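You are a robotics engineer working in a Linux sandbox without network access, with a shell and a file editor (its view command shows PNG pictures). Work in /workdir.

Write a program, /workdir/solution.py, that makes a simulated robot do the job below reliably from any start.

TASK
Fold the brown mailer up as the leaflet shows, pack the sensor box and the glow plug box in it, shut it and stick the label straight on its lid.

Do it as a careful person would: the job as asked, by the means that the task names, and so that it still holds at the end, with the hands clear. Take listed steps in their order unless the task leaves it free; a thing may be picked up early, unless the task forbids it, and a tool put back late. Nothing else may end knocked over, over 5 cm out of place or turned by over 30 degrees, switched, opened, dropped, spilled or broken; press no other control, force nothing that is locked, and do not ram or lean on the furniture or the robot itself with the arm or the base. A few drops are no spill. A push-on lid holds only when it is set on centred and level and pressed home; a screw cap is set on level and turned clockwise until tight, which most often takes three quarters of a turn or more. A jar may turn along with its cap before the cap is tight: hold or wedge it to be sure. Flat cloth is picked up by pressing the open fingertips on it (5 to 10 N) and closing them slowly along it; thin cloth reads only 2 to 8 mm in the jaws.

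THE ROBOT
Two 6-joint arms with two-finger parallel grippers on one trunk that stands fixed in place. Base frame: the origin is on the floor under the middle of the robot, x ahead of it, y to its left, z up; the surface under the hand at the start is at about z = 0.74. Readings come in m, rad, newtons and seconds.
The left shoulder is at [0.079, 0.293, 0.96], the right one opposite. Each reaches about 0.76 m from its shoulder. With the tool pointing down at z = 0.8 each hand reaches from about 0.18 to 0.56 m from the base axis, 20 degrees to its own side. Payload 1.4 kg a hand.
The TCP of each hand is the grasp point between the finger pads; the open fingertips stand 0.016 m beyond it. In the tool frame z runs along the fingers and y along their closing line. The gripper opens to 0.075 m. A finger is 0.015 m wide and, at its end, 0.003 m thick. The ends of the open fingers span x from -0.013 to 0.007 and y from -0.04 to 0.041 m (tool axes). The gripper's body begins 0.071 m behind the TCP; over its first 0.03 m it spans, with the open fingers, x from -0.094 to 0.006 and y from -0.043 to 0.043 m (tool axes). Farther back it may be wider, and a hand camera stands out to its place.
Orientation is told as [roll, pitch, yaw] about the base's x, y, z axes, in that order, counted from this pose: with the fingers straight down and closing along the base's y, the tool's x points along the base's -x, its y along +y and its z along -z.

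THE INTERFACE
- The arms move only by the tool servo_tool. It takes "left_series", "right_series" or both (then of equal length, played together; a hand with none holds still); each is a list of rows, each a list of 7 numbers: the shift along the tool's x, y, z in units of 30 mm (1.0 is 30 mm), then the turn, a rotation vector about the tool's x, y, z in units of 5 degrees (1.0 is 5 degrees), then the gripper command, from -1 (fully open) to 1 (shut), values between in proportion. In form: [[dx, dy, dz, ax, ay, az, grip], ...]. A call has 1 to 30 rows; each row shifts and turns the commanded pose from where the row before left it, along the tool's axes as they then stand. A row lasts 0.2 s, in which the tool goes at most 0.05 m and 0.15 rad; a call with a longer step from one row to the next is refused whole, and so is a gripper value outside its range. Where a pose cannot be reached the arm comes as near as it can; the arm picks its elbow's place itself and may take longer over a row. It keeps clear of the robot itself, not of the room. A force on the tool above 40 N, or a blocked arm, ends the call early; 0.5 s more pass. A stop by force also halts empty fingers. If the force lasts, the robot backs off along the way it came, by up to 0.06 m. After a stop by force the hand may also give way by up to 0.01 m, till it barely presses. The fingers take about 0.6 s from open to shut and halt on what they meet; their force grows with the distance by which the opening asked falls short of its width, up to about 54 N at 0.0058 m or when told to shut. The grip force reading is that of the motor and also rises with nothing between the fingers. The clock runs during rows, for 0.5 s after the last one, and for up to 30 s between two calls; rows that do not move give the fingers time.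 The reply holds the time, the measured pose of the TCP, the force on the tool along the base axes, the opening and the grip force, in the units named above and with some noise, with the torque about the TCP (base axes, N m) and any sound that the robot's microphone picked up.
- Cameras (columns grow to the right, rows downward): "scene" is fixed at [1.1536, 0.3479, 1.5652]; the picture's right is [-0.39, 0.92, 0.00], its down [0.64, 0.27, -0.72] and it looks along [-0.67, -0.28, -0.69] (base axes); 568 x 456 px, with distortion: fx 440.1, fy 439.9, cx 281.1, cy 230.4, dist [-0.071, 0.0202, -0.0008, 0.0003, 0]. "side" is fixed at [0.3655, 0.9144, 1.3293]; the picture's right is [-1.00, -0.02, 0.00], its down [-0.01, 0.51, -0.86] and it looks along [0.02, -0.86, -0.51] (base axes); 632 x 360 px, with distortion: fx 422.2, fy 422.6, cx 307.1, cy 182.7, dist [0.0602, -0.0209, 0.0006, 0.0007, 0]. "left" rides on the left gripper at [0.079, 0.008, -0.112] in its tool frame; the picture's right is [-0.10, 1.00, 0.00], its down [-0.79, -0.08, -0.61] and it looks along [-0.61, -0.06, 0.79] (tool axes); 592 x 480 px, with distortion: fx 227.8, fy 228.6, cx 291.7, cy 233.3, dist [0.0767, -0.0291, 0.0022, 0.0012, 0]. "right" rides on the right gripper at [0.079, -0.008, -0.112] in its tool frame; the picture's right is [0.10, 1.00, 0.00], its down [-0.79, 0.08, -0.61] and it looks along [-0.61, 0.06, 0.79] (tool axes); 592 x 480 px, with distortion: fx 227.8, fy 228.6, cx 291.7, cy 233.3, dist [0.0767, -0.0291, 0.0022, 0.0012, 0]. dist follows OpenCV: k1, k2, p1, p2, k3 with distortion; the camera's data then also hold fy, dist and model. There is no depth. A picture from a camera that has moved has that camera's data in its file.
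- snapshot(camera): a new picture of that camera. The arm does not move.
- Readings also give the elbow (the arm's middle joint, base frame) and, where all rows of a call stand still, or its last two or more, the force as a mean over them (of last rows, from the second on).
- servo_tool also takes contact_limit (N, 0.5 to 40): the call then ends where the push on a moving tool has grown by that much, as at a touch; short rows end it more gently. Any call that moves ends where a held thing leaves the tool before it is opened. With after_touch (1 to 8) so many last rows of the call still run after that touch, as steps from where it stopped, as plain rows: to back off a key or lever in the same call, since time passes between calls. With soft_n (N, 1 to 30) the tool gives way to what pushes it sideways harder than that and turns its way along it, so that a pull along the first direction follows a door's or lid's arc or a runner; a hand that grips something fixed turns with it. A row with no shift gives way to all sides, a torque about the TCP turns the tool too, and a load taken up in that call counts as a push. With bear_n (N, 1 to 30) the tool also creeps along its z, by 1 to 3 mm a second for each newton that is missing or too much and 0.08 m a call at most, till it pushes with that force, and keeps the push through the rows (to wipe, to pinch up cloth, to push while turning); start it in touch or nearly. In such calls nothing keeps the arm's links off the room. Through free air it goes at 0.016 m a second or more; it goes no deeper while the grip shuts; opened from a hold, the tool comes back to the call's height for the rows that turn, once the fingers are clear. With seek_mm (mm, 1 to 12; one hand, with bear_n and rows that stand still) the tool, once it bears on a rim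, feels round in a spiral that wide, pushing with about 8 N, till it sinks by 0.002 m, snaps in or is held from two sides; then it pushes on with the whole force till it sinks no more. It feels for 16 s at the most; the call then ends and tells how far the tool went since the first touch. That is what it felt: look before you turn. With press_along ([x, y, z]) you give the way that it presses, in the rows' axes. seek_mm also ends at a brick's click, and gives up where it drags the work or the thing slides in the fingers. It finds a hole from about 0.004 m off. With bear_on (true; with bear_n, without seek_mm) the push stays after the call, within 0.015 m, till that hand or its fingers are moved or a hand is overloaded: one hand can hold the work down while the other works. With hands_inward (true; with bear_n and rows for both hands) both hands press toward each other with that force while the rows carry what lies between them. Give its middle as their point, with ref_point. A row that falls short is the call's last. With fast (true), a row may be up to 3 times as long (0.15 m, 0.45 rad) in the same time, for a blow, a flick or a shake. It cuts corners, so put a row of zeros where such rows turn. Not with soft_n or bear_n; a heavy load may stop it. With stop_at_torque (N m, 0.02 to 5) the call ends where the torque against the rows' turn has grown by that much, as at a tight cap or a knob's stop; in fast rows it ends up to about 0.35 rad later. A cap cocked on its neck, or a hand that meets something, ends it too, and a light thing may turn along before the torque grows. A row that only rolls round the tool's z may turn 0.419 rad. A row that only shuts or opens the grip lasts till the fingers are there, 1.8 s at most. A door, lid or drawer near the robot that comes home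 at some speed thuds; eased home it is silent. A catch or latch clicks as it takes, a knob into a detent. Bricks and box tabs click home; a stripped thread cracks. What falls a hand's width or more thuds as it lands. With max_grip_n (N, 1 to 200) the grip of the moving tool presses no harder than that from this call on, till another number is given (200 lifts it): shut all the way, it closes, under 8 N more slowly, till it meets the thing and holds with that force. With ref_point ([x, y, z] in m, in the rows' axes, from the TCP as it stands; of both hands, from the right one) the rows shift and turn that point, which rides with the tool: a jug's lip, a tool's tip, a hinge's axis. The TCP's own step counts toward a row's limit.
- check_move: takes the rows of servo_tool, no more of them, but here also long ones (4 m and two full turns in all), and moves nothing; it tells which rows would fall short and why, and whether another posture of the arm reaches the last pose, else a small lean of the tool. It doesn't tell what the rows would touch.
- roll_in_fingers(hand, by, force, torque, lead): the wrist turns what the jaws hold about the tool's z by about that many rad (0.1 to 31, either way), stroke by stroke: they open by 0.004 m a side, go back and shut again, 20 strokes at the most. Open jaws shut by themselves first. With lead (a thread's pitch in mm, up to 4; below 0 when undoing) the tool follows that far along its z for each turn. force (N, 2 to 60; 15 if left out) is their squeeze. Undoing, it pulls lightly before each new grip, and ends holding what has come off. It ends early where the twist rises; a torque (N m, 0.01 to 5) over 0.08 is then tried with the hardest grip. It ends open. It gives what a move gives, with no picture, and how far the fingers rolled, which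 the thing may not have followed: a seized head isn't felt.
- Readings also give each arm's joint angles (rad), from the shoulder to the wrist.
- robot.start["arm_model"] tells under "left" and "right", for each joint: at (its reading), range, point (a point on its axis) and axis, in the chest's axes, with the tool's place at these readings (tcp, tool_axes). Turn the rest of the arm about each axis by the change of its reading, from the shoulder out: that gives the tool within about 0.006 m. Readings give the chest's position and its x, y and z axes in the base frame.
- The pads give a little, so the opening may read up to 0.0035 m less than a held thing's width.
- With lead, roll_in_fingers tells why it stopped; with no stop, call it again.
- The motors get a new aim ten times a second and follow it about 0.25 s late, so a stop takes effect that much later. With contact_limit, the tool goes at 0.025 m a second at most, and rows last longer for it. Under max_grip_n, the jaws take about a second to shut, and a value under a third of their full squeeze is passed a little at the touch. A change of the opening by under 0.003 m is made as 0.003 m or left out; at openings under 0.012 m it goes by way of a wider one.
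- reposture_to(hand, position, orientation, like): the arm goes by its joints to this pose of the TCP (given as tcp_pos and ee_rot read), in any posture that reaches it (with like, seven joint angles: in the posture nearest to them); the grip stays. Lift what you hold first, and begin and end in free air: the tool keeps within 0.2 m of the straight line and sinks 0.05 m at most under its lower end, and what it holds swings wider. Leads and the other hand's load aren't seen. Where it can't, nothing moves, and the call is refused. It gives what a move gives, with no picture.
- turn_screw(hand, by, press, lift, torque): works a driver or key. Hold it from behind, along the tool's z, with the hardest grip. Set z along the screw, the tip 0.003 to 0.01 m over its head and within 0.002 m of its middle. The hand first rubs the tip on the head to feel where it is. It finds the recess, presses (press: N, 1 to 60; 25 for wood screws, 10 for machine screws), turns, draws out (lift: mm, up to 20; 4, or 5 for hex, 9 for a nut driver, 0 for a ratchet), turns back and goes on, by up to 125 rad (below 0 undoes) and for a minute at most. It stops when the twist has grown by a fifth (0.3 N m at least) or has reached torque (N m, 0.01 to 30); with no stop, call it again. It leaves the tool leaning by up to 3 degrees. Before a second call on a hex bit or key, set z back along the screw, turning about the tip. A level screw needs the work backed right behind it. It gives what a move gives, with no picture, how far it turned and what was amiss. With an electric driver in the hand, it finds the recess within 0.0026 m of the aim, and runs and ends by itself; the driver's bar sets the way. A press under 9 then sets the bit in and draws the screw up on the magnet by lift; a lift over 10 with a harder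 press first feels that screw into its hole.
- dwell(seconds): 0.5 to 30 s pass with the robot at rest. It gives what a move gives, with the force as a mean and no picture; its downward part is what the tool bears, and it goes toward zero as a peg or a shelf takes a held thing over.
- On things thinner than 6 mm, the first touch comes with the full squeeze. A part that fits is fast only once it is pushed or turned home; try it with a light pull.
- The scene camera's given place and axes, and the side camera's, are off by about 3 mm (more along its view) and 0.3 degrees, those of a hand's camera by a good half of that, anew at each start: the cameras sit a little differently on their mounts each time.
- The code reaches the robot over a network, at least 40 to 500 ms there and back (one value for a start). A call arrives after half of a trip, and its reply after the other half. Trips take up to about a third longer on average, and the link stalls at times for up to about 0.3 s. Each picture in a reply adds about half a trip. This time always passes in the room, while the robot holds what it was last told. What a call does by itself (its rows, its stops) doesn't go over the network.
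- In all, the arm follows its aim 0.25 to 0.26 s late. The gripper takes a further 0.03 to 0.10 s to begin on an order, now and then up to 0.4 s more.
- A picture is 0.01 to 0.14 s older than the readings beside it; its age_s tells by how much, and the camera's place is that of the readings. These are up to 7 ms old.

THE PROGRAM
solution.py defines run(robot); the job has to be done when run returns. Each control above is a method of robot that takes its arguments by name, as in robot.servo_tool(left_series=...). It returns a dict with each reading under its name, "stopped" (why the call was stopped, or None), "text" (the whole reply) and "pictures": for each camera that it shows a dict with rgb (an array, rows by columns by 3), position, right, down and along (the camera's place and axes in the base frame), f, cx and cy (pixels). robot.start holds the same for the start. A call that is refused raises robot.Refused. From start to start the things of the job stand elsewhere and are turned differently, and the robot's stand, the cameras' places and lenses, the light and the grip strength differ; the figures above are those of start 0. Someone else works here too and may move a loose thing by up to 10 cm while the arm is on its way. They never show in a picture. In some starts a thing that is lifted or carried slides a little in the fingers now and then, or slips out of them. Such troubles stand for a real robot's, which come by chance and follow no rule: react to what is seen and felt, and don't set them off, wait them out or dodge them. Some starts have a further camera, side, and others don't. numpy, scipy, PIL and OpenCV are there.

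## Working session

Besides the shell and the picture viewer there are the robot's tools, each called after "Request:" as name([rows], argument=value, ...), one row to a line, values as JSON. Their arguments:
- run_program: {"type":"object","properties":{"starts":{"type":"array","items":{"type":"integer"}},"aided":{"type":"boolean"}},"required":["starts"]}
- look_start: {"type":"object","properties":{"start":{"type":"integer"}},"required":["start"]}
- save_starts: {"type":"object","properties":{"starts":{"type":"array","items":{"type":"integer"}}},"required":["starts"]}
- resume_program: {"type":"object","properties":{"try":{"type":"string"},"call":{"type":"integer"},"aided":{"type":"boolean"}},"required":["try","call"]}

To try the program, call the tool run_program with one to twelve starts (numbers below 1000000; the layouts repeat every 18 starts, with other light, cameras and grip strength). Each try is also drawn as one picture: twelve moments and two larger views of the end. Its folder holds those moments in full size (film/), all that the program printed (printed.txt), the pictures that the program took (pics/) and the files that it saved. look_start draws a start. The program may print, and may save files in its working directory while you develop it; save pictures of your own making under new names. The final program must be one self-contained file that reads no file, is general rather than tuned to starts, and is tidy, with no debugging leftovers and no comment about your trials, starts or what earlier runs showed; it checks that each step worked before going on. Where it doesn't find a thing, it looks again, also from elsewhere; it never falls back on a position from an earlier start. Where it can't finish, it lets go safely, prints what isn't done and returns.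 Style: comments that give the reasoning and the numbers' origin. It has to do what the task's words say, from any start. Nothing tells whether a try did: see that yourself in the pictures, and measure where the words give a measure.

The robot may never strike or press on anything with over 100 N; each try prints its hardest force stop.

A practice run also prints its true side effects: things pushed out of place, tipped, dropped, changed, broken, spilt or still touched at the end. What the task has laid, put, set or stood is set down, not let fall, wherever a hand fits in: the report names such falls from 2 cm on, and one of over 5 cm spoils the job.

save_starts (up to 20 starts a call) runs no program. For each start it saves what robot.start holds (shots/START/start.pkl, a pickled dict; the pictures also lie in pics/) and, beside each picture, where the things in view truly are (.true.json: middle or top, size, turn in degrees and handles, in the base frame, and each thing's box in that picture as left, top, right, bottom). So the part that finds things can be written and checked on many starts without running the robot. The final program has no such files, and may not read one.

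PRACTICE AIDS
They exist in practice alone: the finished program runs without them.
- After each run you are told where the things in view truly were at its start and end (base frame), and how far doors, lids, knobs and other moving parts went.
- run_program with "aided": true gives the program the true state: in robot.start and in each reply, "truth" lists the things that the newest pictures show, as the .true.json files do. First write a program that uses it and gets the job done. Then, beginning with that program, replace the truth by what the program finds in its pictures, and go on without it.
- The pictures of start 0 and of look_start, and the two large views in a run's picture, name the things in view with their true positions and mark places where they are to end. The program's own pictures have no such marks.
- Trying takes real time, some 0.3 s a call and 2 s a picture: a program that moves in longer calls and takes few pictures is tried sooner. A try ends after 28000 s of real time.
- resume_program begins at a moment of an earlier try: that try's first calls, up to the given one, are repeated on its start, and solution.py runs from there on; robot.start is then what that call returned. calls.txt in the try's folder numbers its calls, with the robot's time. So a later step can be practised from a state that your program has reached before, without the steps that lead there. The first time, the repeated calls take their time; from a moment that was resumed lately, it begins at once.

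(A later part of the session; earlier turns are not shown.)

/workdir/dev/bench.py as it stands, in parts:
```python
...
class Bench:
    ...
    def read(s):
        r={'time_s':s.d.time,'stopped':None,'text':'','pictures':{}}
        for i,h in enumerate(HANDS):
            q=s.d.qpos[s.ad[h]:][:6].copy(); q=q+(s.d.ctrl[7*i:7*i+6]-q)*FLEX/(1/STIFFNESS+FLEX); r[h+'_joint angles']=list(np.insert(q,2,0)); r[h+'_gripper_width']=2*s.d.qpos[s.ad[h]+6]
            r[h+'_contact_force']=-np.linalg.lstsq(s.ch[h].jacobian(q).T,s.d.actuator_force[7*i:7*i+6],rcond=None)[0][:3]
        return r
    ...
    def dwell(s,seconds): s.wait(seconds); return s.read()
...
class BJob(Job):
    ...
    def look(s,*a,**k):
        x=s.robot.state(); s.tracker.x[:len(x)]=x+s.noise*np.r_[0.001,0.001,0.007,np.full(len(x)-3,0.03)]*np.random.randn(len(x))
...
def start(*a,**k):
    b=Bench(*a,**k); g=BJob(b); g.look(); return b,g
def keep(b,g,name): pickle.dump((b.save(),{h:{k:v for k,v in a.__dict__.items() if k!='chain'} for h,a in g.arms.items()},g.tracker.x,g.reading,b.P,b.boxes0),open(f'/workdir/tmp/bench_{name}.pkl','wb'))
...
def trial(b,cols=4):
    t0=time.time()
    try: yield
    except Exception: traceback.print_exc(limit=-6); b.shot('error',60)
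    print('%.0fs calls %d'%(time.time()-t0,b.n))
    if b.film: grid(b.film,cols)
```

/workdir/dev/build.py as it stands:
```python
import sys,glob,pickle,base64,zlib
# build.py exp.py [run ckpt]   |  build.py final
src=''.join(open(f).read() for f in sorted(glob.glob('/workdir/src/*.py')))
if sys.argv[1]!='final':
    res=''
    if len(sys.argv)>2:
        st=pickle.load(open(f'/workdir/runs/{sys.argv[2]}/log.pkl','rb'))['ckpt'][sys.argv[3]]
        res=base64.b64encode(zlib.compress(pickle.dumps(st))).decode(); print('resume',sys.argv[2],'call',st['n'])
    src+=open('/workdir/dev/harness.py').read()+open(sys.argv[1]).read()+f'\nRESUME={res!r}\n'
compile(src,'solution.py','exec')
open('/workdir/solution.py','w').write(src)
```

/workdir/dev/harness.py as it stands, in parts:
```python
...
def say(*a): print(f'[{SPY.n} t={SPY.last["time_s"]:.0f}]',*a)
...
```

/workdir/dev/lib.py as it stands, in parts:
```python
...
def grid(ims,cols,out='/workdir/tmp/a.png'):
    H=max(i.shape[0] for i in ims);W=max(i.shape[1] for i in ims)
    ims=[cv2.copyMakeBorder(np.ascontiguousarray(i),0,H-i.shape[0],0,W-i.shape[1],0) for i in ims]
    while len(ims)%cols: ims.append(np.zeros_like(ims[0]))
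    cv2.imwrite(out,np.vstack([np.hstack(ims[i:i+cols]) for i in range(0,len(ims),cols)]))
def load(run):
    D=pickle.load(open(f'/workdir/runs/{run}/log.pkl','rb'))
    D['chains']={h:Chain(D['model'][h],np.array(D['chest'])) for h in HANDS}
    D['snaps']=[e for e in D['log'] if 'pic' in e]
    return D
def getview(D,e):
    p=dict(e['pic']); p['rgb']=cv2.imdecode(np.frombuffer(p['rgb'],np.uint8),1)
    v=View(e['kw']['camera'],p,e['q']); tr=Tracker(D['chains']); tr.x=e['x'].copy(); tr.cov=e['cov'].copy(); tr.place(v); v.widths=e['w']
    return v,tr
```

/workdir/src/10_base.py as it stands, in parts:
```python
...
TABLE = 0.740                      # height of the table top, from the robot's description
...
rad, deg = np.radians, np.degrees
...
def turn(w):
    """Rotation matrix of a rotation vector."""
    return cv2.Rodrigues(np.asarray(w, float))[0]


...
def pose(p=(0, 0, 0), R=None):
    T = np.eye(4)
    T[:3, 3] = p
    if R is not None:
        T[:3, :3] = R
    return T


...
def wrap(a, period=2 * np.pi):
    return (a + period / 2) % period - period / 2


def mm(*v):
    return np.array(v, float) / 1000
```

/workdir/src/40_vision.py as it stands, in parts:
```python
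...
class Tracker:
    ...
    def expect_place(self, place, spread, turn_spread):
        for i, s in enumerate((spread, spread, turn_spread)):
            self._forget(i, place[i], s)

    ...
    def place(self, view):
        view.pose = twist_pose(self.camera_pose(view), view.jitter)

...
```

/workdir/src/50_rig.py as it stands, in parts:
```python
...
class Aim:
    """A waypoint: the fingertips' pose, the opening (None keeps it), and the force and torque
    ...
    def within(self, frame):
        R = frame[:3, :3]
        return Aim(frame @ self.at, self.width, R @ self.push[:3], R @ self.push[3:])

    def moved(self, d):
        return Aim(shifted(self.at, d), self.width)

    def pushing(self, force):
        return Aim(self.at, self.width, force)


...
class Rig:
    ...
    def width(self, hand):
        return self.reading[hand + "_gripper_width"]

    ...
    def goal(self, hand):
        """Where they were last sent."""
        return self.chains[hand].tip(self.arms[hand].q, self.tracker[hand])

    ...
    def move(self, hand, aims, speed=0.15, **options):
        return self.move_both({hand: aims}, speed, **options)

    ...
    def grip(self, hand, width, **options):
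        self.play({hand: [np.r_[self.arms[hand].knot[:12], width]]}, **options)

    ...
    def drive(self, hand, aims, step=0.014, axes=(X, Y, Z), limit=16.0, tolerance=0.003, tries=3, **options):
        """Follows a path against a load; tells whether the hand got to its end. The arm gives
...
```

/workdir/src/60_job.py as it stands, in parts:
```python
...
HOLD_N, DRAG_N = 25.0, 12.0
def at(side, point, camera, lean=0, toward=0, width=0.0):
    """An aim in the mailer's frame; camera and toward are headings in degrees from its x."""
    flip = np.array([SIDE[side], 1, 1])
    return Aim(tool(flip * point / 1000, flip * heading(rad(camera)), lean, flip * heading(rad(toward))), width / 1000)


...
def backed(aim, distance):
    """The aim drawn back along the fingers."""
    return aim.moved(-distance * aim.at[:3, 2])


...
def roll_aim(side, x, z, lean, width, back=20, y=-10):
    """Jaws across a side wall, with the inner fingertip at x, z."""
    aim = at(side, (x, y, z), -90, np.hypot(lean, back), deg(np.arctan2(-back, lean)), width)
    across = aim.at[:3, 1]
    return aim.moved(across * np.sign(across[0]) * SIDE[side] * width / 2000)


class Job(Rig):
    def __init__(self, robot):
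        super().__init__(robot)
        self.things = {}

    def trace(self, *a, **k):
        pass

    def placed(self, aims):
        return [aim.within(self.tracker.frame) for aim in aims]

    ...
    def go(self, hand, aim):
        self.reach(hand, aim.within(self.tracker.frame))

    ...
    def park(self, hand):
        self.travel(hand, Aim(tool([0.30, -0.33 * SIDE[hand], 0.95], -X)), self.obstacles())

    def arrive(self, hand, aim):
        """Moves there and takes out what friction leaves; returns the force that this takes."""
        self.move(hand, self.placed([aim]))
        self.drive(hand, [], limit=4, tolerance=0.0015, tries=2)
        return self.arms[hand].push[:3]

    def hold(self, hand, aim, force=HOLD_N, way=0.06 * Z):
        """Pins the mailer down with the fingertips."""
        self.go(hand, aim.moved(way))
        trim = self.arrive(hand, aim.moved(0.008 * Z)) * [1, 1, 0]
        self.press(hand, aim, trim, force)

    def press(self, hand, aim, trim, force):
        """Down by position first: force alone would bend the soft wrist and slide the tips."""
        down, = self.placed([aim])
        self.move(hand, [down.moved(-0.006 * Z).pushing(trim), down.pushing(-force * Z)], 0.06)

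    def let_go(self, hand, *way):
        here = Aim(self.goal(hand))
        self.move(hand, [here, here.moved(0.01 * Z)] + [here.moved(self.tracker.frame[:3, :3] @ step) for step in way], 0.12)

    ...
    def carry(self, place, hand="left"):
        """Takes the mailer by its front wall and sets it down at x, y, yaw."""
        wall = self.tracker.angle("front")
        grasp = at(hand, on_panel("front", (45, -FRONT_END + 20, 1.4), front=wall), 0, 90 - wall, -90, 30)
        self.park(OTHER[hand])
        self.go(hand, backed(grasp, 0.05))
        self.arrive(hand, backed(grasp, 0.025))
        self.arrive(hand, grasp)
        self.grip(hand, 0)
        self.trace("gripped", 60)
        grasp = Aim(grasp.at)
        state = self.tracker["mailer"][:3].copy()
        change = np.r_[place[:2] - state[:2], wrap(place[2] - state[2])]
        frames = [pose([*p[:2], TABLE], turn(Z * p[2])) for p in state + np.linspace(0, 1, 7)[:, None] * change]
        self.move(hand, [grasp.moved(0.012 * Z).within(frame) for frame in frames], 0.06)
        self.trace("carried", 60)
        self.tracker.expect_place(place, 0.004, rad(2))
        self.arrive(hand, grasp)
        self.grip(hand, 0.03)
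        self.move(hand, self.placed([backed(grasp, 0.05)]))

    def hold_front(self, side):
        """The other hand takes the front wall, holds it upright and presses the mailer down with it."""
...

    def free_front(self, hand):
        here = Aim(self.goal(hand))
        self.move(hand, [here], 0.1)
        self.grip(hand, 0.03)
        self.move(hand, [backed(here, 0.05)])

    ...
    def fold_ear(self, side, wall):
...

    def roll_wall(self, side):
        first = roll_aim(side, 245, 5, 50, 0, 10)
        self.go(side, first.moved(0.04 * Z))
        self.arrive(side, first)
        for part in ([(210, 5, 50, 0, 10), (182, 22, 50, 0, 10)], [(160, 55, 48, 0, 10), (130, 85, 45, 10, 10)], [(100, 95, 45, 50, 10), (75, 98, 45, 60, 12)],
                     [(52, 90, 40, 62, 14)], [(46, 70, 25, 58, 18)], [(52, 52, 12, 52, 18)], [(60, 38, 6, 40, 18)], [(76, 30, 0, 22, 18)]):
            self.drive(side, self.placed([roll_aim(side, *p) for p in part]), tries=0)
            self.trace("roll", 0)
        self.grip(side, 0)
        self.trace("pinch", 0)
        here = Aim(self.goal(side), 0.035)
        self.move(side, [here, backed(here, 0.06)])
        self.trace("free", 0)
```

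Request:
resume_program(try="034_start1", call=201, aided=true)

```text
start 1: the program ran to its end; ended at 433 s after 113 calls; force stops 0; side effects: po mailer front is still touched; po mailer right roll is still touched; po mailer right inner is still touched; picture: runs/036_start1/film.png
truly, at the start (base frame, m): brown mailer middle [0.471, 0.086, 0.741], turned -44.0 degrees; sensor box middle [0.391, 0.435, 0.75], turned 142.0 degrees; brown mailer inside top [0.473, 0.089, 0.743], turned -44.0 degrees; glow plug box middle [0.525, 0.424, 0.749], turned 44.0 degrees; label middle [0.477, -0.326, 0.815], turned -94.0 degrees; brown mailer front wall middle [0.41, 0.024, 0.741], turned to 0.0 degrees (shut 90.0, open 0.0); brown mailer left front ear middle [0.329, 0.103, 0.741], turned to -0.0 degrees (shut 90.0, open 0.0); brown mailer left inner wall middle [0.326, 0.225, 0.741], turned to 0.0 degrees (shut 90.0, open 0.0); brown mailer left wall top middle [0.353, 0.2, 0.741], turned to 0.0 degrees (shut 90.0, open 0.0); brown mailer left outer wall middle [0.379, 0.174, 0.741], turned to -0.0 degrees (shut 90.0, open 0.0); brown mailer left back ear middle [0.448, 0.227, 0.741], turned to 0.0 degrees (shut 90.0, open 0.0); brown mailer right front ear middle [0.493, -0.055, 0.741], turned to -0.0 degrees (shut 90.0, open 0.0); brown mailer left lid wing middle [0.514, 0.285, 0.741], turned to 0.0 degrees (shut 90.0, open 0.0); brown mailer back wall middle [0.531, 0.149, 0.741], turned to -0.0 degrees (shut 90.0, open 0.0); brown mailer right outer wall middle [0.562, -0.002, 0.741], turned to -0.0 degrees (shut 90.0, open 0.0); brown mailer right wall top middle [0.589, -0.027, 0.741], turned to 0.0 degrees (shut 90.0, open 0.0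)
truly, at the end (base frame, m): brown mailer middle [0.401, 0.093, 0.742], turned -91.0 degrees; sensor box middle [0.391, 0.435, 0.75], turned 142.0 degrees; brown mailer inside top [0.405, 0.093, 0.743], turned -91.0 degrees; glow plug box middle [0.537, 0.412, 0.749], turned 46.0 degrees; label middle [0.477, -0.326, 0.815], turned -94.0 degrees; brown mailer right wall top middle [0.4, -0.01, 0.81], turned to 47.6 degrees (shut 90.0, open 0.0); brown mailer right inner wall middle [0.4, 0.024, 0.807], turned to 63.3 degrees (shut 90.0, open 0.0); brown mailer right front ear middle [0.37, 0.003, 0.774], turned to 88.7 degrees (shut 90.0, open 0.0); brown mailer front wall middle [0.347, 0.094, 0.775], turned to 89.7 degrees (shut 90.0, open 0.0); brown mailer right outer wall middle [0.4, -0.006, 0.775], turned to 79.5 degrees (shut 90.0, open 0.0); brown mailer left front ear middle [0.344, 0.207, 0.774], turned to -11.1 degrees (shut 90.0, open 0.0); brown mailer right back ear middle [0.434, 0.002, 0.776], turned to 87.4 degrees (shut 90.0, open 0.0); brown mailer left outer wall middle [0.403, 0.22, 0.742], turned to 0.4 degrees (shut 90.0, open 0.0); brown mailer right lid wing middle [0.482, -0.015, 0.857], turned to -1.3 degrees (shut 90.0, open 0.0); brown mailer back wall middle [0.46, 0.093, 0.775], turned to 82.7 degrees (shut 90.0, open 0.0); brown mailer left back ear middle [0.466, 0.206, 0.773], turned to -12.8 degrees (shut 90.0, open 0.0)
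truly, parts that move: brown mailer front wall turns from 90 (shut) to 0 (open) degrees: 0 at the start, 0 to 145.4 on the way, 89.7 at the end; brown mailer left front ear turns from 90 (shut) to 0 (open) degrees: -0 at the start, -24.7 to -0 on the way, -11.1 at the end; brown mailer left inner wall turns from 90 (shut) to 0 (open) degrees: 0 at the start, -0.2 to 42.8 on the way, 17.5 at the end; brown mailer left wall top turns from 90 (shut) to 0 (open) degrees: 0 at the start, -0.4 to 0.3 on the way, -0.3 at the end; brown mailer left outer wall turns from 90 (shut) to 0 (open) degrees: -0 at the start, -0.1 to 0.7 on the way, 0.4 at the end; brown mailer left back ear turns from 90 (shut) to 0 (open) degrees: 0 at the start, -27.2 to 0 on the way, -12.8 at the end; brown mailer right front ear turns from 90 (shut) to 0 (open) degrees: -0 at the start, -24.7 to 148.1 on the way, 88.7 at the end; brown mailer left lid wing turns from 90 (shut) to 0 (open) degrees: 0 at the start, 0 to 0.1 on the way, 0.1 at the end
[212 t=326] look 0.75 (400,92,-91) front=89 back=80 lid=-14 tuck=20 LFE=-11 LBE=-13 LI=18 RFE=-11 RBE=-13 RW=-1 RI=16 err [-0.5  0.9] 0.2
[231 t=352] look 0.53 RFE=88 err [1.  0.1] -0.1
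[252 t=380] look 0.72 back=75 RBE=83 err [ 1.4 -0.3] -0.2
== ckpt ears call 252 t=380
[262 t=392] righted  r off[-0.5 0.8 4.9] F[0.8 0.8 -1. ] w2 | front=92 back=93 RBE=90 TILT 3 z 0.744
[264 t=393] look 0.48 front=90 back=85 RBE=83 err [-0.6  0.7] -0.2
== ckpt righted call 264 t=393
[292 t=422] roll  r off[-0.9 -3.1 -1.1] F[1.1 -1.6 -1.1] w51 | back=83 RFE=89 RBE=89 RO=87 RT=73 RI=53
[295 t=423] roll  r off[-0.1 -3.5 -2.1] F[1.3 -1.2 -1.1] w41 | RO=88 RT=86 RI=60
[298 t=424] roll  r off[-3.1 -2.9 0.9] F[1.4 -0.8 -0.9] w28 | RI=74
== ckpt open call 298 t=424
[300 t=427] w 19.2 12.4
[302 t=427] pinch  | RFE=90 RBE=90 RO=90 RT=78 RI=90
[303 t=428] w 19.0 11.6
[305 t=428] pinch  | 
[306 t=429] w 19.0 11.6
[308 t=429] pinch  | 
[309 t=430] w 8.6 41.1
[311 t=430] pinch  | RT=69 RI=111
== ckpt pinch call 311 t=430
[314 t=433] free  | RFE=89 RBE=87 RO=80 RT=48 RI=63
== ckpt end call 314 t=433
```

```bash
cd /workdir && cat > dev/x9.py <<'EOF'
def experiment(g):
    g.film=('right',); h='right'
    def tell(t): say(t,'w %.1f'%(g.width(h)*1000),g.reading.get('right_finger_force')); g.trace('',0)
    g.grip(h,0,max_grip_n=20); tell('20N')
    g.grip(h,0,max_grip_n=10); tell('10N')
    here=Aim(g.goal(h))
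    g.move(h,[here.moved(-0.006*Z).pushing(-8*Z)],0.04); tell('down8')
    g.move(h,[here.moved(-0.008*Z).pushing(-14*Z)],0.04); tell('down14')
    g.grip(h,0,max_grip_n=5); tell('5N')
    here = Aim(g.goal('right'), 0.035); g.move('right', [here, backed(here, 0.06)],max_grip_n=200); g.trace('free',0)
EOF
python3 dev/build.py dev/x9.py 036_start1 pinch
```

```text
resume 036_start1 call 311
```

Request:
resume_program(try="036_start1", call=311, aided=true)

```text
start 1: the program ran to its end; ended at 437 s after 12 calls; force stops 0; side effects: po mailer front is still touched; po mailer right side is still touched; po mailer right inner is still touched; picture: runs/037_start1/film.png
truly, at the start (base frame, m): brown mailer middle [0.471, 0.086, 0.741], turned -44.0 degrees; sensor box middle [0.391, 0.435, 0.75], turned 142.0 degrees; brown mailer inside top [0.473, 0.089, 0.743], turned -44.0 degrees; glow plug box middle [0.525, 0.424, 0.749], turned 44.0 degrees; label middle [0.477, -0.326, 0.815], turned -94.0 degrees; brown mailer front wall middle [0.41, 0.024, 0.741], turned to 0.0 degrees (shut 90.0, open 0.0); brown mailer left front ear middle [0.329, 0.103, 0.741], turned to -0.0 degrees (shut 90.0, open 0.0); brown mailer left inner wall middle [0.326, 0.225, 0.741], turned to 0.0 degrees (shut 90.0, open 0.0); brown mailer left wall top middle [0.353, 0.2, 0.741], turned to 0.0 degrees (shut 90.0, open 0.0); brown mailer left outer wall middle [0.379, 0.174, 0.741], turned to -0.0 degrees (shut 90.0, open 0.0); brown mailer left back ear middle [0.448, 0.227, 0.741], turned to 0.0 degrees (shut 90.0, open 0.0); brown mailer right front ear middle [0.493, -0.055, 0.741], turned to -0.0 degrees (shut 90.0, open 0.0); brown mailer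 left lid wing middle [0.514, 0.285, 0.741], turned to 0.0 degrees (shut 90.0, open 0.0); brown mailer back wall middle [0.531, 0.149, 0.741], turned to -0.0 degrees (shut 90.0, open 0.0); brown mailer right outer wall middle [0.562, -0.002, 0.741], turned to -0.0 degrees (shut 90.0, open 0.0); brown mailer right wall top middle [0.589, -0.027, 0.741], turned to 0.0 degrees (shut 90.0, open 0.0)
truly, at the end (base frame, m): brown mailer middle [0.401, 0.093, 0.742], turned -91.0 degrees; sensor box middle [0.391, 0.435, 0.75], turned 142.0 degrees; brown mailer inside top [0.405, 0.093, 0.743], turned -91.0 degrees; glow plug box middle [0.537, 0.412, 0.749], turned 46.0 degrees; label middle [0.477, -0.326, 0.815], turned -94.0 degrees; brown mailer right wall top middle [0.4, -0.001, 0.811], turned to 53.9 degrees (shut 90.0, open 0.0); brown mailer right inner wall middle [0.4, 0.024, 0.789], turned to 85.0 degrees (shut 90.0, open 0.0); brown mailer right front ear middle [0.37, 0.003, 0.774], turned to 89.2 degrees (shut 90.0, open 0.0); brown mailer right outer wall middle [0.4, -0.002, 0.775], turned to 86.5 degrees (shut 90.0, open 0.0); brown mailer front wall middle [0.347, 0.094, 0.775], turned to 89.7 degrees (shut 90.0, open 0.0); brown mailer left front ear middle [0.344, 0.207, 0.774], turned to -11.1 degrees (shut 90.0, open 0.0); brown mailer right back ear middle [0.434, 0.002, 0.776], turned to 88.8 degrees (shut 90.0, open 0.0); brown mailer left outer wall middle [0.403, 0.22, 0.742], turned to 0.4 degrees (shut 90.0, open 0.0); brown mailer right lid wing middle [0.481, -0.015, 0.857], turned to -1.3 degrees (shut 90.0, open 0.0); brown mailer back wall middle [0.459, 0.092, 0.775], turned to 82.9 degrees (shut 90.0, open 0.0); brown mailer left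 back ear middle [0.466, 0.206, 0.773], turned to -12.8 degrees (shut 90.0, open 0.0)
truly, parts that move: brown mailer front wall turns from 90 (shut) to 0 (open) degrees: 0 at the start, 0 to 92.6 on the way, 89.7 at the end; brown mailer left front ear turns from 90 (shut) to 0 (open) degrees: -0 at the start, -11.1 to -0 on the way, -11.1 at the end; brown mailer left inner wall turns from 90 (shut) to 0 (open) degrees: 0 at the start, 0 to 17.5 on the way, 17.5 at the end; brown mailer left wall top turns from 90 (shut) to 0 (open) degrees: 0 at the start, -0.3 to 0 on the way, -0.3 at the end; brown mailer left outer wall turns from 90 (shut) to 0 (open) degrees: -0 at the start, -0 to 0.5 on the way, 0.4 at the end; brown mailer left back ear turns from 90 (shut) to 0 (open) degrees: 0 at the start, -12.8 to 0 on the way, -12.8 at the end; brown mailer right front ear turns from 90 (shut) to 0 (open) degrees: -0 at the start, -11.1 to 148.1 on the way, 89.2 at the end; brown mailer left lid wing turns from 90 (shut) to 0 (open) degrees: 0 at the start, 0 to 0.1 on the way, 0.1 at the end
[312 t=431] 20N w 8.6 40.8
[313 t=431]   | (401,93,-91) front=90 back=83 lid=-14 tuck=20 LFE=-11 LBE=-13 LI=18 RFE=90 RBE=90 RW=-1 RO=90 RT=69 RI=111
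[314 t=432] 10N w 8.6 41.3
[315 t=432]   | 
[316 t=433] down8 w 8.6 40.3
[317 t=433]   r off[1.1 -1.8 8.2] F[0. 0. -8.] w9 | 
[318 t=434] down14 w 8.6 40.3
[319 t=434]   r off[1.1 -1.3 10.6] F[ 0.  0. -14.] w9 | 
[320 t=435] 5N w 8.6 40.8
[321 t=435]   r off[1.1 -1.3 10.6] F[ 0.  0. -14.] w9 | 
[323 t=437] free  | RO=90 RT=67 RI=105
== ckpt end call 323 t=437
```

```bash
cd /workdir && cat > dev/x9.py <<'EOF'
def experiment(g):
    g.film=('right',); h='right'
    def tell(t): say(t,'w %.1f'%(g.width(h)*1000),g.reading.get('right_finger_force')); g.trace('',0)
    here=Aim(g.goal(h))
    g.grip(h,0.02); tell('open')
    g.move(h,[here.moved(0.008*Z)])
    g.grip(h,0.0085); tell('8.5')
    g.move(h,[here.moved(-0.002*Z).pushing(-6*Z)],0.04); tell('down6')
    g.move(h,[here.moved(-0.006*Z).pushing(-12*Z)],0.04); tell('down12')
    g.grip(h,0.035); g.robot.dwell(seconds=2); g.trace('free',0)
EOF
python3 dev/build.py dev/x9.py 036_start1 pinch
```

```text
resume 036_start1 call 311
```

Request:
resume_program(try="036_start1", call=311, aided=true)

```text
start 1: the program ran to its end; ended at 440 s after 12 calls; force stops 0; side effects: po mailer is still touched; po mailer front is still touched; po mailer right inner is still touched; picture: runs/038_start1/film.png
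truly, at the start (base frame, m): brown mailer middle [0.471, 0.086, 0.741], turned -44.0 degrees; sensor box middle [0.391, 0.435, 0.75], turned 142.0 degrees; brown mailer inside top [0.473, 0.089, 0.743], turned -44.0 degrees; glow plug box middle [0.525, 0.424, 0.749], turned 44.0 degrees; label middle [0.477, -0.326, 0.815], turned -94.0 degrees; brown mailer front wall middle [0.41, 0.024, 0.741], turned to 0.0 degrees (shut 90.0, open 0.0); brown mailer left front ear middle [0.329, 0.103, 0.741], turned to -0.0 degrees (shut 90.0, open 0.0); brown mailer left inner wall middle [0.326, 0.225, 0.741], turned to 0.0 degrees (shut 90.0, open 0.0); brown mailer left wall top middle [0.353, 0.2, 0.741], turned to 0.0 degrees (shut 90.0, open 0.0); brown mailer left outer wall middle [0.379, 0.174, 0.741], turned to -0.0 degrees (shut 90.0, open 0.0); brown mailer left back ear middle [0.448, 0.227, 0.741], turned to 0.0 degrees (shut 90.0, open 0.0); brown mailer right front ear middle [0.493, -0.055, 0.741], turned to -0.0 degrees (shut 90.0, open 0.0); brown mailer left lid wing middle [0.514, 0.285, 0.741], turned to 0.0 degrees (shut 90.0, open 0.0); brown mailer back wall middle [0.531, 0.149, 0.741], turned to -0.0 degrees (shut 90.0, open 0.0); brown mailer right outer wall middle [0.562, -0.002, 0.741], turned to -0.0 degrees (shut 90.0, open 0.0); brown mailer right wall top middle [0.589, -0.027, 0.741], turned to 0.0 degrees (shut 90.0, open 0.0)
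truly, at the end (base frame, m): brown mailer middle [0.401, 0.093, 0.741], turned -91.0 degrees; sensor box middle [0.391, 0.435, 0.75], turned 142.0 degrees; brown mailer inside top [0.405, 0.093, 0.743], turned -91.0 degrees; glow plug box middle [0.537, 0.412, 0.749], turned 46.0 degrees; label middle [0.477, -0.326, 0.815], turned -94.0 degrees; brown mailer right outer wall middle [0.4, 0.0, 0.775], turned to 89.5 degrees (shut 90.0, open 0.0); brown mailer right inner wall middle [0.4, 0.01, 0.778], turned to 103.0 degrees (shut 90.0, open 0.0); brown mailer right front ear middle [0.37, 0.004, 0.774], turned to 89.5 degrees (shut 90.0, open 0.0); brown mailer right back ear middle [0.435, 0.003, 0.776], turned to 89.4 degrees (shut 90.0, open 0.0); brown mailer right wall top middle [0.4, 0.003, 0.81], turned to 70.0 degrees (shut 90.0, open 0.0); brown mailer front wall middle [0.347, 0.094, 0.775], turned to 89.7 degrees (shut 90.0, open 0.0); brown mailer left front ear middle [0.344, 0.207, 0.774], turned to -11.1 degrees (shut 90.0, open 0.0); brown mailer left outer wall middle [0.403, 0.22, 0.742], turned to 0.4 degrees (shut 90.0, open 0.0); brown mailer back wall middle [0.46, 0.093, 0.775], turned to 82.9 degrees (shut 90.0, open 0.0); brown mailer right lid wing middle [0.482, -0.014, 0.857], turned to -1.3 degrees (shut 90.0, open 0.0); brown mailer left back ear middle [0.466, 0.206, 0.773], turned to -12.8 degrees (shut 90.0, open 0.0)
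truly, parts that move: brown mailer front wall turns from 90 (shut) to 0 (open) degrees: 0 at the start, 0 to 89.8 on the way, 89.7 at the end; brown mailer left front ear turns from 90 (shut) to 0 (open) degrees: -0 at the start, -11.1 to -0 on the way, -11.1 at the end; brown mailer left inner wall turns from 90 (shut) to 0 (open) degrees: 0 at the start, 0 to 0 on the way, 0 at the end; brown mailer left wall top turns from 90 (shut) to 0 (open) degrees: 0 at the start, 0 to 0 on the way, 0 at the end; brown mailer left outer wall turns from 90 (shut) to 0 (open) degrees: -0 at the start, -0 to 0.4 on the way, 0.4 at the end; brown mailer left back ear turns from 90 (shut) to 0 (open) degrees: 0 at the start, -12.8 to 0 on the way, -12.8 at the end; brown mailer right front ear turns from 90 (shut) to 0 (open) degrees: -0 at the start, -0 to 89.9 on the way, 89.5 at the end; brown mailer left lid wing turns from 90 (shut) to 0 (open) degrees: 0 at the start, 0 to 0 on the way, 0 at the end
[312 t=432] open w 19.8 0.0
[313 t=432]   | (401,93,-91) front=90 back=83 lid=-14 tuck=20 LFE=-11 LBE=-13 LI=18 RFE=90 RBE=89 RW=-1 RO=90 RT=69 RI=104
[315 t=434] 8.5 w 8.8 24.5
[316 t=434]   | RO=90 RI=111
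[317 t=436] down6 w 8.8 24.2
[318 t=436]   r off[1.4 0.1 6.2] F[0. 0. -6.] w9 | 
[319 t=437] down12 w 8.8 24.4
[320 t=437]   r off[1.1 -0.1 10.2] F[ 0.  0. -12.] w9 | 
[323 t=440] free  r off[6. -7. -9.2] F[ 0.  0. -12.] w35 | RO=90 RT=70 RI=103
== ckpt end call 323 t=440
```

```bash
cd /workdir && python3 - <<'EOF'
import sys; sys.path.insert(0,'/workdir/dev')
from lib import *
D=load('038_start1'); print([(e['n'],e['kw']['camera']) for e in D['snaps']])
ims=[]
for e in (D['snaps'][1],D['snaps'][-1]):
    v,tr=getview(D,e); im=v.rgb[::-1,::-1,::-1]; ims.append(cv2.resize(im[40:400,110:480],None,fx=2,fy=2,interpolation=cv2.INTER_CUBIC))
grid(ims,2)
EOF
```

```text
[(313, 'right'), (316, 'right'), (318, 'right'), (320, 'right'), (323, 'right')]
```

View /workdir/tmp/a.png

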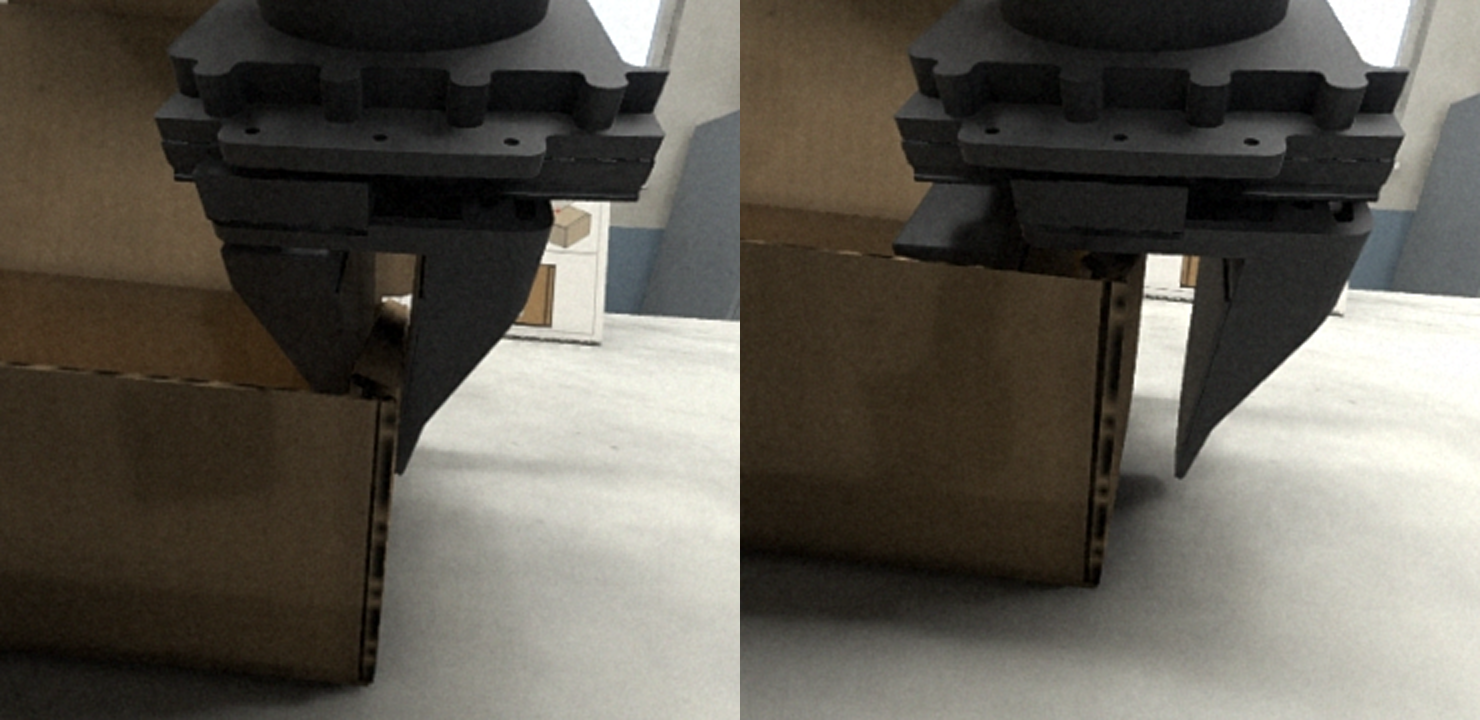

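```bash
cd /workdir && cat > dev/x9.py <<'EOF'
def experiment(g):
    g.film=('right',); h='right'
    def tell(t): say(t,'w %.1f'%(g.width(h)*1000),g.reading.get('right_finger_force')); g.trace('',0)
    here=Aim(g.goal(h))
    for w in (0.0125,0.0112,0.0100):
        g.grip(h,0.02); g.move(h,[here.moved(0.010*Z)])
        g.grip(h,w); tell(w)
        g.move(h,[here.moved(-0.004*Z).pushing(-6*Z)],0.03); tell('down')
        g.move(h,[here.moved(0.002*Z)],0.05)
    g.grip(h,0.05); g.robot.dwell(seconds=2); g.trace('free',0)
EOF
python3 dev/build.py dev/x9.py 036_start1 pinch
```

```text
resume 036_start1 call 311
```

Request:
resume_program(try="036_start1", call=311, aided=true)

```text
start 1: the program ran to its end; ended at 453 s after 25 calls; force stops 0; side effects: po mailer front is still touched; picture: runs/039_start1/film.png
truly, at the start (base frame, m): brown mailer middle [0.471, 0.086, 0.741], turned -44.0 degrees; sensor box middle [0.391, 0.435, 0.75], turned 142.0 degrees; brown mailer inside top [0.473, 0.089, 0.743], turned -44.0 degrees; glow plug box middle [0.525, 0.424, 0.749], turned 44.0 degrees; label middle [0.477, -0.326, 0.815], turned -94.0 degrees; brown mailer front wall middle [0.41, 0.024, 0.741], turned to 0.0 degrees (shut 90.0, open 0.0); brown mailer left front ear middle [0.329, 0.103, 0.741], turned to -0.0 degrees (shut 90.0, open 0.0); brown mailer left inner wall middle [0.326, 0.225, 0.741], turned to 0.0 degrees (shut 90.0, open 0.0); brown mailer left wall top middle [0.353, 0.2, 0.741], turned to 0.0 degrees (shut 90.0, open 0.0); brown mailer left outer wall middle [0.379, 0.174, 0.741], turned to -0.0 degrees (shut 90.0, open 0.0); brown mailer left back ear middle [0.448, 0.227, 0.741], turned to 0.0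 degrees (shut 90.0, open 0.0); brown mailer right front ear middle [0.493, -0.055, 0.741], turned to -0.0 degrees (shut 90.0, open 0.0); brown mailer left lid wing middle [0.514, 0.285, 0.741], turned to 0.0 degrees (shut 90.0, open 0.0); brown mailer back wall middle [0.531, 0.149, 0.741], turned to -0.0 degrees (shut 90.0, open 0.0); brown mailer right outer wall middle [0.562, -0.002, 0.741], turned to -0.0 degrees (shut 90.0, open 0.0); brown mailer right wall top middle [0.589, -0.027, 0.741], turned to 0.0 degrees (shut 90.0, open 0.0)
truly, at the end (base frame, m): brown mailer middle [0.401, 0.093, 0.742], turned -91.0 degrees; sensor box middle [0.391, 0.435, 0.75], turned 142.0 degrees; brown mailer inside top [0.405, 0.093, 0.743], turned -91.0 degrees; glow plug box middle [0.537, 0.412, 0.749], turned 46.0 degrees; label middle [0.477, -0.326, 0.815], turned -94.0 degrees; brown mailer right outer wall middle [0.4, 0.0, 0.775], turned to 89.7 degrees (shut 90.0, open 0.0); brown mailer right inner wall middle [0.4, 0.007, 0.777], turned to 104.4 degrees (shut 90.0, open 0.0); brown mailer right front ear middle [0.369, 0.004, 0.774], turned to 89.5 degrees (shut 90.0, open 0.0); brown mailer right back ear middle [0.435, 0.003, 0.777], turned to 89.5 degrees (shut 90.0, open 0.0); brown mailer right wall top middle [0.4, 0.003, 0.809], turned to 74.7 degrees (shut 90.0, open 0.0); brown mailer front wall middle [0.346, 0.094, 0.775], turned to 88.4 degrees (shut 90.0, open 0.0); brown mailer left front ear middle [0.343, 0.207, 0.773], turned to -11.1 degrees (shut 90.0, open 0.0); brown mailer left outer wall middle [0.403, 0.22, 0.742], turned to 0.4 degrees (shut 90.0, open 0.0); brown mailer back wall middle [0.46, 0.092, 0.775], turned to 82.3 degrees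 (shut 90.0, open 0.0); brown mailer right lid wing middle [0.482, -0.015, 0.856], turned to -1.3 degrees (shut 90.0, open 0.0); brown mailer left back ear middle [0.466, 0.206, 0.773], turned to -12.8 degrees (shut 90.0, open 0.0)
truly, parts that move: brown mailer front wall turns from 90 (shut) to 0 (open) degrees: 0 at the start, 0 to 90.4 on the way, 88.4 at the end; brown mailer left front ear turns from 90 (shut) to 0 (open) degrees: -0 at the start, -11.1 to -0 on the way, -11.1 at the end; brown mailer left inner wall turns from 90 (shut) to 0 (open) degrees: 0 at the start, 0 to 0 on the way, 0 at the end; brown mailer left wall top turns from 90 (shut) to 0 (open) degrees: 0 at the start, 0 to 0 on the way, 0 at the end; brown mailer left outer wall turns from 90 (shut) to 0 (open) degrees: -0 at the start, -0 to 0.4 on the way, 0.4 at the end; brown mailer left back ear turns from 90 (shut) to 0 (open) degrees: 0 at the start, -12.8 to 0 on the way, -12.8 at the end; brown mailer right front ear turns from 90 (shut) to 0 (open) degrees: -0 at the start, -0 to 90 on the way, 89.5 at the end; brown mailer left lid wing turns from 90 (shut) to 0 (open) degrees: 0 at the start, 0 to 0 on the way, 0 at the end
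[314 t=434] 0.0125 w 13.3 1.3
[315 t=434]   | (401,93,-91) front=90 back=83 lid=-14 tuck=20 LFE=-11 LBE=-13 LI=18 RFE=90 RBE=90 RW=-1 RO=90 RT=69 RI=107
[316 t=436] down w 10.9 2.8
[317 t=436]   r off[0.7 -0.5 -2.4] F[0. 0. -6.] w11 | RI=110
[321 t=440] 0.0112 w 11.7 3.4
[322 t=440]   | RO=90 RI=108
[323 t=441] down w 11.4 2.5
[324 t=441]   r off[-0.1 -0.3 -2. ] F[0. 0. -6.] w11 | RT=69
   [325] !! stopped in row 2 (right hand): the held thing left the tool; the commanded pose is now the measured one
[329 t=446] 0.01 w 9.1 7.4
[330 t=446]   | front=88 RI=111
[331 t=448] down w 9.4 2.4
[332 t=448]   r off[0.9 -3.4 -5. ] F[0. 0. -6.] w9 | RT=75 RI=105
[336 t=453] free  | RO=90
== ckpt end call 336 t=453
```

```bash
cd /workdir && cat > dev/x9.py <<'EOF'
def experiment(g):
    g.film=('right',); h='right'
    g.move(h,[backed(Aim(g.goal(h)),0.07)]); g.look('right')
    ridge=at(h,(88,-3,70),0,15,-60,40)
    g.go(h,ridge.moved(0.03*Z)); trim=g.arrive(h,ridge.moved(0.008*Z))*[1,1,0]
    for f in (8,16,25):
        g.press(h,ridge,trim,f); g.trace('press%d'%f,0)
    g.let_go(h,mm(0,0,40)); g.trace('free',0)
    g.free_front('left'); g.look('left','scene')
EOF
python3 dev/build.py dev/x9.py 039_start1 end
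```

```text
resume 039_start1 call 336
```

Request:
resume_program(try="039_start1", call=336, aided=true)

```text
start 1: the program ran to its end; ended at 455 s after 2 calls; force stops 0; side effects: po mailer front is still touched; picture: runs/040_start1/film.png
truly, at the start (base frame, m): brown mailer middle [0.471, 0.086, 0.741], turned -44.0 degrees; sensor box middle [0.391, 0.435, 0.75], turned 142.0 degrees; brown mailer inside top [0.473, 0.089, 0.743], turned -44.0 degrees; glow plug box middle [0.525, 0.424, 0.749], turned 44.0 degrees; label middle [0.477, -0.326, 0.815], turned -94.0 degrees; brown mailer front wall middle [0.41, 0.024, 0.741], turned to 0.0 degrees (shut 90.0, open 0.0); brown mailer left front ear middle [0.329, 0.103, 0.741], turned to -0.0 degrees (shut 90.0, open 0.0); brown mailer left inner wall middle [0.326, 0.225, 0.741], turned to 0.0 degrees (shut 90.0, open 0.0); brown mailer left wall top middle [0.353, 0.2, 0.741], turned to 0.0 degrees (shut 90.0, open 0.0); brown mailer left outer wall middle [0.379, 0.174, 0.741], turned to -0.0 degrees (shut 90.0, open 0.0); brown mailer left back ear middle [0.448, 0.227, 0.741], turned to 0.0 degrees (shut 90.0, open 0.0); brown mailer right front ear middle [0.493, -0.055, 0.741], turned to -0.0 degrees (shut 90.0, open 0.0); brown mailer left lid wing middle [0.514, 0.285, 0.741], turned to 0.0 degrees (shut 90.0, open 0.0); brown mailer back wall middle [0.531, 0.149, 0.741], turned to -0.0 degrees (shut 90.0, open 0.0); brown mailer right outer wall middle [0.562, -0.002, 0.741], turned to -0.0 degrees (shut 90.0, open 0.0); brown mailer right wall top middle [0.589, -0.027, 0.741], turned to 0.0 degrees (shut 90.0, open 0.0)
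truly, at the end (base frame, m): brown mailer middle [0.401, 0.093, 0.742], turned -91.0 degrees; sensor box middle [0.391, 0.435, 0.75], turned 142.0 degrees; brown mailer inside top [0.405, 0.093, 0.743], turned -91.0 degrees; glow plug box middle [0.537, 0.412, 0.749], turned 46.0 degrees; label middle [0.477, -0.326, 0.815], turned -94.0 degrees; brown mailer right wall top middle [0.4, 0.003, 0.809], turned to 74.7 degrees (shut 90.0, open 0.0); brown mailer front wall middle [0.346, 0.094, 0.775], turned to 88.4 degrees (shut 90.0, open 0.0); brown mailer right front ear middle [0.369, 0.004, 0.774], turned to 89.5 degrees (shut 90.0, open 0.0); brown mailer left front ear middle [0.343, 0.207, 0.773], turned to -11.1 degrees (shut 90.0, open 0.0); brown mailer right inner wall middle [0.4, 0.007, 0.777], turned to 104.4 degrees (shut 90.0, open 0.0); brown mailer right outer wall middle [0.4, 0.0, 0.775], turned to 89.7 degrees (shut 90.0, open 0.0); brown mailer right back ear middle [0.435, 0.003, 0.777], turned to 89.5 degrees (shut 90.0, open 0.0); brown mailer left outer wall middle [0.403, 0.22, 0.742], turned to 0.4 degrees (shut 90.0, open 0.0); brown mailer right lid wing middle [0.482, -0.015, 0.856], turned to -1.3 degrees (shut 90.0, open 0.0); brown mailer back wall middle [0.46, 0.092, 0.775], turned to 82.3 degrees (shut 90.0, open 0.0); brown mailer left back ear middle [0.466, 0.206, 0.773], turned to -12.8 degrees (shut 90.0, open 0.0)
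truly, parts that move: brown mailer front wall turns from 90 (shut) to 0 (open) degrees: 0 at the start, 0 to 90.4 on the way, 88.4 at the end; brown mailer left front ear turns from 90 (shut) to 0 (open) degrees: -0 at the start, -11.1 to -0 on the way, -11.1 at the end; brown mailer left inner wall turns from 90 (shut) to 0 (open) degrees: 0 at the start, 0 to 0 on the way, 0 at the end; brown mailer left wall top turns from 90 (shut) to 0 (open) degrees: 0 at the start, 0 to 0 on the way, 0 at the end; brown mailer left outer wall turns from 90 (shut) to 0 (open) degrees: -0 at the start, -0 to 0.4 on the way, 0.4 at the end; brown mailer left back ear turns from 90 (shut) to 0 (open) degrees: 0 at the start, -12.8 to 0 on the way, -12.8 at the end; brown mailer right front ear turns from 90 (shut) to 0 (open) degrees: -0 at the start, -0 to 90 on the way, 89.5 at the end; brown mailer left lid wing turns from 90 (shut) to 0 (open) degrees: 0 at the start, 0 to 0 on the way, 0 at the end
[338 t=454] look 0.41 (401,93,-91) front=88 back=82 lid=-14 tuck=20 LFE=-11 LBE=-13 LI=18 RFE=90 RBE=90 RW=-1 RO=90 RT=75 RI=104 err [-0.5  0.3] 0.1
Traceback (most recent call last):
  File "solution.py", line 1350, in experiment
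    g.go(h,ridge.moved(0.03*Z)); trim=g.arrive(h,ridge.moved(0.008*Z))*[1,1,0]
    ~~~~^^^^^^^^^^^^^^^^^^^^^^^
  File "solution.py", line 988, in go
    self.reach(hand, aim.within(self.tracker.frame))
    ~~~~~~~~~~^^^^^^^^^^^^^^^^^^^^^^^^^^^^^^^^^^^^^^
  File "solution.py", line 993, in reach
    self.travel(hand, aim, self.obstacles())
    ~~~~~~~~~~~^^^^^^^^^^^^^^^^^^^^^^^^^^^^^
  File "solution.py", line 892, in travel
    raise Blocked(f"the {hand} hand finds no free way")
<run_path>.Blocked: the right hand finds no free way
== ckpt end call 338 t=454
```

```bash
cd /workdir && python3 - <<'EOF'
s=open('src/60_job.py').read()
i=s.index("    def roll_wall(self, side):")
s=s[:i]+'''    def roll_wall(self, side):
        first = roll_aim(side, 245, 5, 50, 0, 10, -15)
        self.go(side, first.moved(0.04 * Z))
        self.arrive(side, first)
        self.drive(side, self.placed([roll_aim(side, *p) for p in ROLL]), tries=0)
        self.trace("rolled", 0)

    def seat_tabs(self, side):
        """The tabs ride on the floor and lift the wall's top; sliding down in a light pinch draws them into their slots."""
        self.arrive(side, side_grasp(side, 30, width=24))
        self.grip(side, 0.008)
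        self.grip(side, 0.015)
        self.grip(side, 0, max_grip_n=12)
        self.trace("pinched", 0)
        low, = self.placed([side_grasp(side, 18)])
        self.move(side, [low.pushing(-18 * Z)], 0.04)
        self.trace("slid", 0)
        self.move(side, [Aim(low.at, 0.03), backed(low, 0.085)], max_grip_n=200)
        self.trace("free", 0)

    def press_ridge(self, side):
        self.hold(side, at(side, (88, -3, 70), 0, 15, -60, 40), 20, 0.03 * Z)
        self.trace("ridge", 0)
        self.let_go(side, 0.04 * Z)

    def hold_side(self, hand, place=None):
        """Takes a finished side wall, moves the mailer to x, y, yaw if that is given, and presses it down."""
        grasp = side_grasp(hand, 42, width=34)
        self.go(hand, backed(grasp, 0.06))
        self.arrive(hand, backed(grasp, 0.04))
        self.arrive(hand, grasp)
        self.grip(hand, 0)
        grasp = Aim(grasp.at)
        if place is not None:
            state = self.tracker["mailer"][:3].copy()
            change = np.r_[place[:2] - state[:2], wrap(place[2] - state[2])]
            frames = [pose([*p[:2], TABLE], turn(Z * p[2])) for p in state + np.linspace(0, 1, 7)[:, None] * change]
            self.move(hand, [grasp.moved(0.008 * Z).within(frame) for frame in frames], 0.06)
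            self.tracker.expect_place(place, 0.004, rad(2))
            self.arrive(hand, grasp)
        self.move(hand, self.placed([grasp.pushing(-HOLD_N * Z)]), 0.06)
'''
s=s.replace('''class Job(Rig):''','''# The way of the inner fingertip over a side wall: x, z, lean outward, opening, lean to the front, y.
ROLL = [(210, 5, 50, 0, 10, -20), (182, 22, 50, 0, 12, -20), (160, 55, 46, 0, 18, -15), (130, 85, 42, 10, 25, -10),
        (100, 95, 40, 50, 30, -5), (75, 98, 38, 60, 34, 0), (52, 90, 34, 62, 36, 0), (46, 70, 22, 58, 34, 0),
        (52, 52, 12, 52, 33, 3), (60, 40, 6, 42, 32, 5), (72, 32, 0, 30, 32, 5)]


def side_grasp(side, z, width=None):
    """Jaws across a side wall, the wrist leaning to the front to keep clear of the lid."""
    aim = at(side, (90, 5 - (z - 30) * np.tan(rad(32)), z), -90, 32, -90)
    return Aim(aim.at, width and width / 1000)


class Job(Rig):''')
s=s.replace("def free_front(self, hand):","def release(self, hand):").replace("""        self.grip(hand, 0.03)
        self.move(hand, [backed(here, 0.05)])

    BACK""","""        self.grip(hand, 0.034)
        self.move(hand, [backed(here, 0.06)])

    BACK""")
open('src/60_job.py','w').write(s)
EOF
cat > dev/x9.py <<'EOF'
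def experiment(g):
    g.film=('right',); h='right'
    g.move(h,[backed(Aim(g.goal(h)),0.07)]); g.release('left'); g.park('left'); g.look('right')
    g.press_ridge(h); g.trace('free',0); ckpt(g,'right')
    g.hold_side('right',np.array([0.405,0.0,rad(-90)])); g.film=('left',); g.look('scene','left'); g.show=('rolled','pinched','slid','ridge')
    for w in ('front','back'): g.fold_ear('left',w); g.look('left')
    ckpt(g,'ears2'); g.roll_wall('left'); ckpt(g,'rolled2'); g.seat_tabs('left'); g.look('left'); g.press_ridge('left'); g.look('left')
EOF
cat > tmp/b2.py <<'EOF'
import sys; sys.path.insert(0,'/workdir/dev')
from bench import *
ckpt=lambda g,n:keep(b,g,n); say=print
exec(open('/workdir/dev/x9.py').read())
b,g=start((0.402,0.093,-91),{'front':87,'back':83,'lid':-14,'tuck':18,'inner':16,'ear':-12,'right outer':90,'right top':90,'right inner':90,'right front ear':90,'right back ear':90})
with trial(b): experiment(g)
EOF
python3 tmp/b2.py 2>&1 | tail -18 | sed 's/lid=.*tuck=[0-9]*//' | cut -c1-260
```

```text
Traceback (most recent call last):
  File "/workdir/dev/bench.py", line 182, in trial
    try: yield
         ^^^^^
  File "/workdir/tmp/b2.py", line 6, in <module>
    with trial(b): experiment(g)
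                   ~~~~~~~~~~^^^
  File "<string>", line 3, in experiment
  File "/workdir/src/50_rig.py", line 189, in move
    return self.move_both({hand: aims}, speed, **options)
           ~~~~~~~~~~~~~~^^^^^^^^^^^^^^^^^^^^^^^^^^^^^^^^
  File "/workdir/src/50_rig.py", line 192, in move_both
    return self.play({hand: self.plan(hand, aims, speed) for hand, aims in ways.items()}, **options)
                            ~~~~~~~~~^^^^^^^^^^^^^^^^^^^
  File "/workdir/src/50_rig.py", line 139, in plan
    raise Failed(f"the {hand} hand cannot reach where it has to go")
lib.Failed: the right hand cannot reach where it has to go
0s calls 0
```

```bash
cd /workdir && cat > tmp/b2.py <<'EOF'
import sys; sys.path.insert(0,'/workdir/dev')
from bench import *
ckpt=lambda g,n:keep(b,g,n); say=print
exec(open('/workdir/dev/x9.py').read())
b,g=start((0.402,0.093,-91),{'front':87,'back':83,'lid':-14,'tuck':18,'inner':16,'ear':-12,'right outer':90,'right top':90,'right inner':90,'right front ear':90,'right back ear':90})
with trial(b):
    g.hold_front('right'); a=side_grasp('right',24,50); g.go('right',backed(a,0.09)); g.arrive('right',a); experiment(g)
EOF
python3 tmp/b2.py 2>&1 | tail -12 | sed 's/lid=.*tuck=[0-9]*//' | cut -c1-260
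```

```text
ridge     t=31 (399,93,-91) up -0 tilt 0 front=87 back=83  LFE=-12 LBE=-12 LI=16 RFE=90 RBE=90 RO=90 RT=90 RI=90 | R_top/Ra:19 
free      t=33 (399,93,-91) up -0 tilt 0 front=87 back=83  LFE=-12 LBE=-12 LI=16 RFE=90 RBE=90 RO=90 RT=90 RI=90 |  
rolled    t=127 (364,-24,-91) up -0 tilt 0 front=86 back=85  LFE=88 LBE=88 LO=87 LT=78 LI=80 RFE=90 RBE=90 RO=91 RT=91 RI=90 | floor/Ra:31 L_inner/Lb:3 R_outer/Rb:53 R_inner/Ra:26 | hits right_outer/righttip:4 righttip/right_top:10
pinched   t=133 (361,-21,-90) up -0 tilt 0 front=86 back=84  LFE=89 LBE=89 LO=89 LT=91 LI=90 RFE=90 RBE=90 RO=91 RT=91 RI=90 | floor/Ra:35 L_outer/La:13 L_inner/Lb:16 R_outer/Rb:54 R_inner/Ra:76 
slid      t=135 (361,-21,-90) up -0 tilt 0 front=86 back=84  LFE=89 LBE=89 LO=89 LT=90 LI=90 RFE=90 RBE=91 RO=91 RT=91 RI=90 | floor/Ra:22 L_outer/La:11 Ltip/L_top:13 L_inner/Lb:14 R_outer/Rb:58 R_inner/Ra:57 | hits lefttip/left_top:13
ridge     t=145 (358,-24,-90) up -0 tilt 0 front=87 back=84  LFE=89 LBE=89 LO=90 LT=90 LI=90 RFE=90 RBE=90 RO=91 RT=91 RI=90 | floor/Ra:28 L_top/Lb:20 R_outer/Rb:56 R_inner/Ra:62 | hits lefttip/left_top:22
39s calls 103
```

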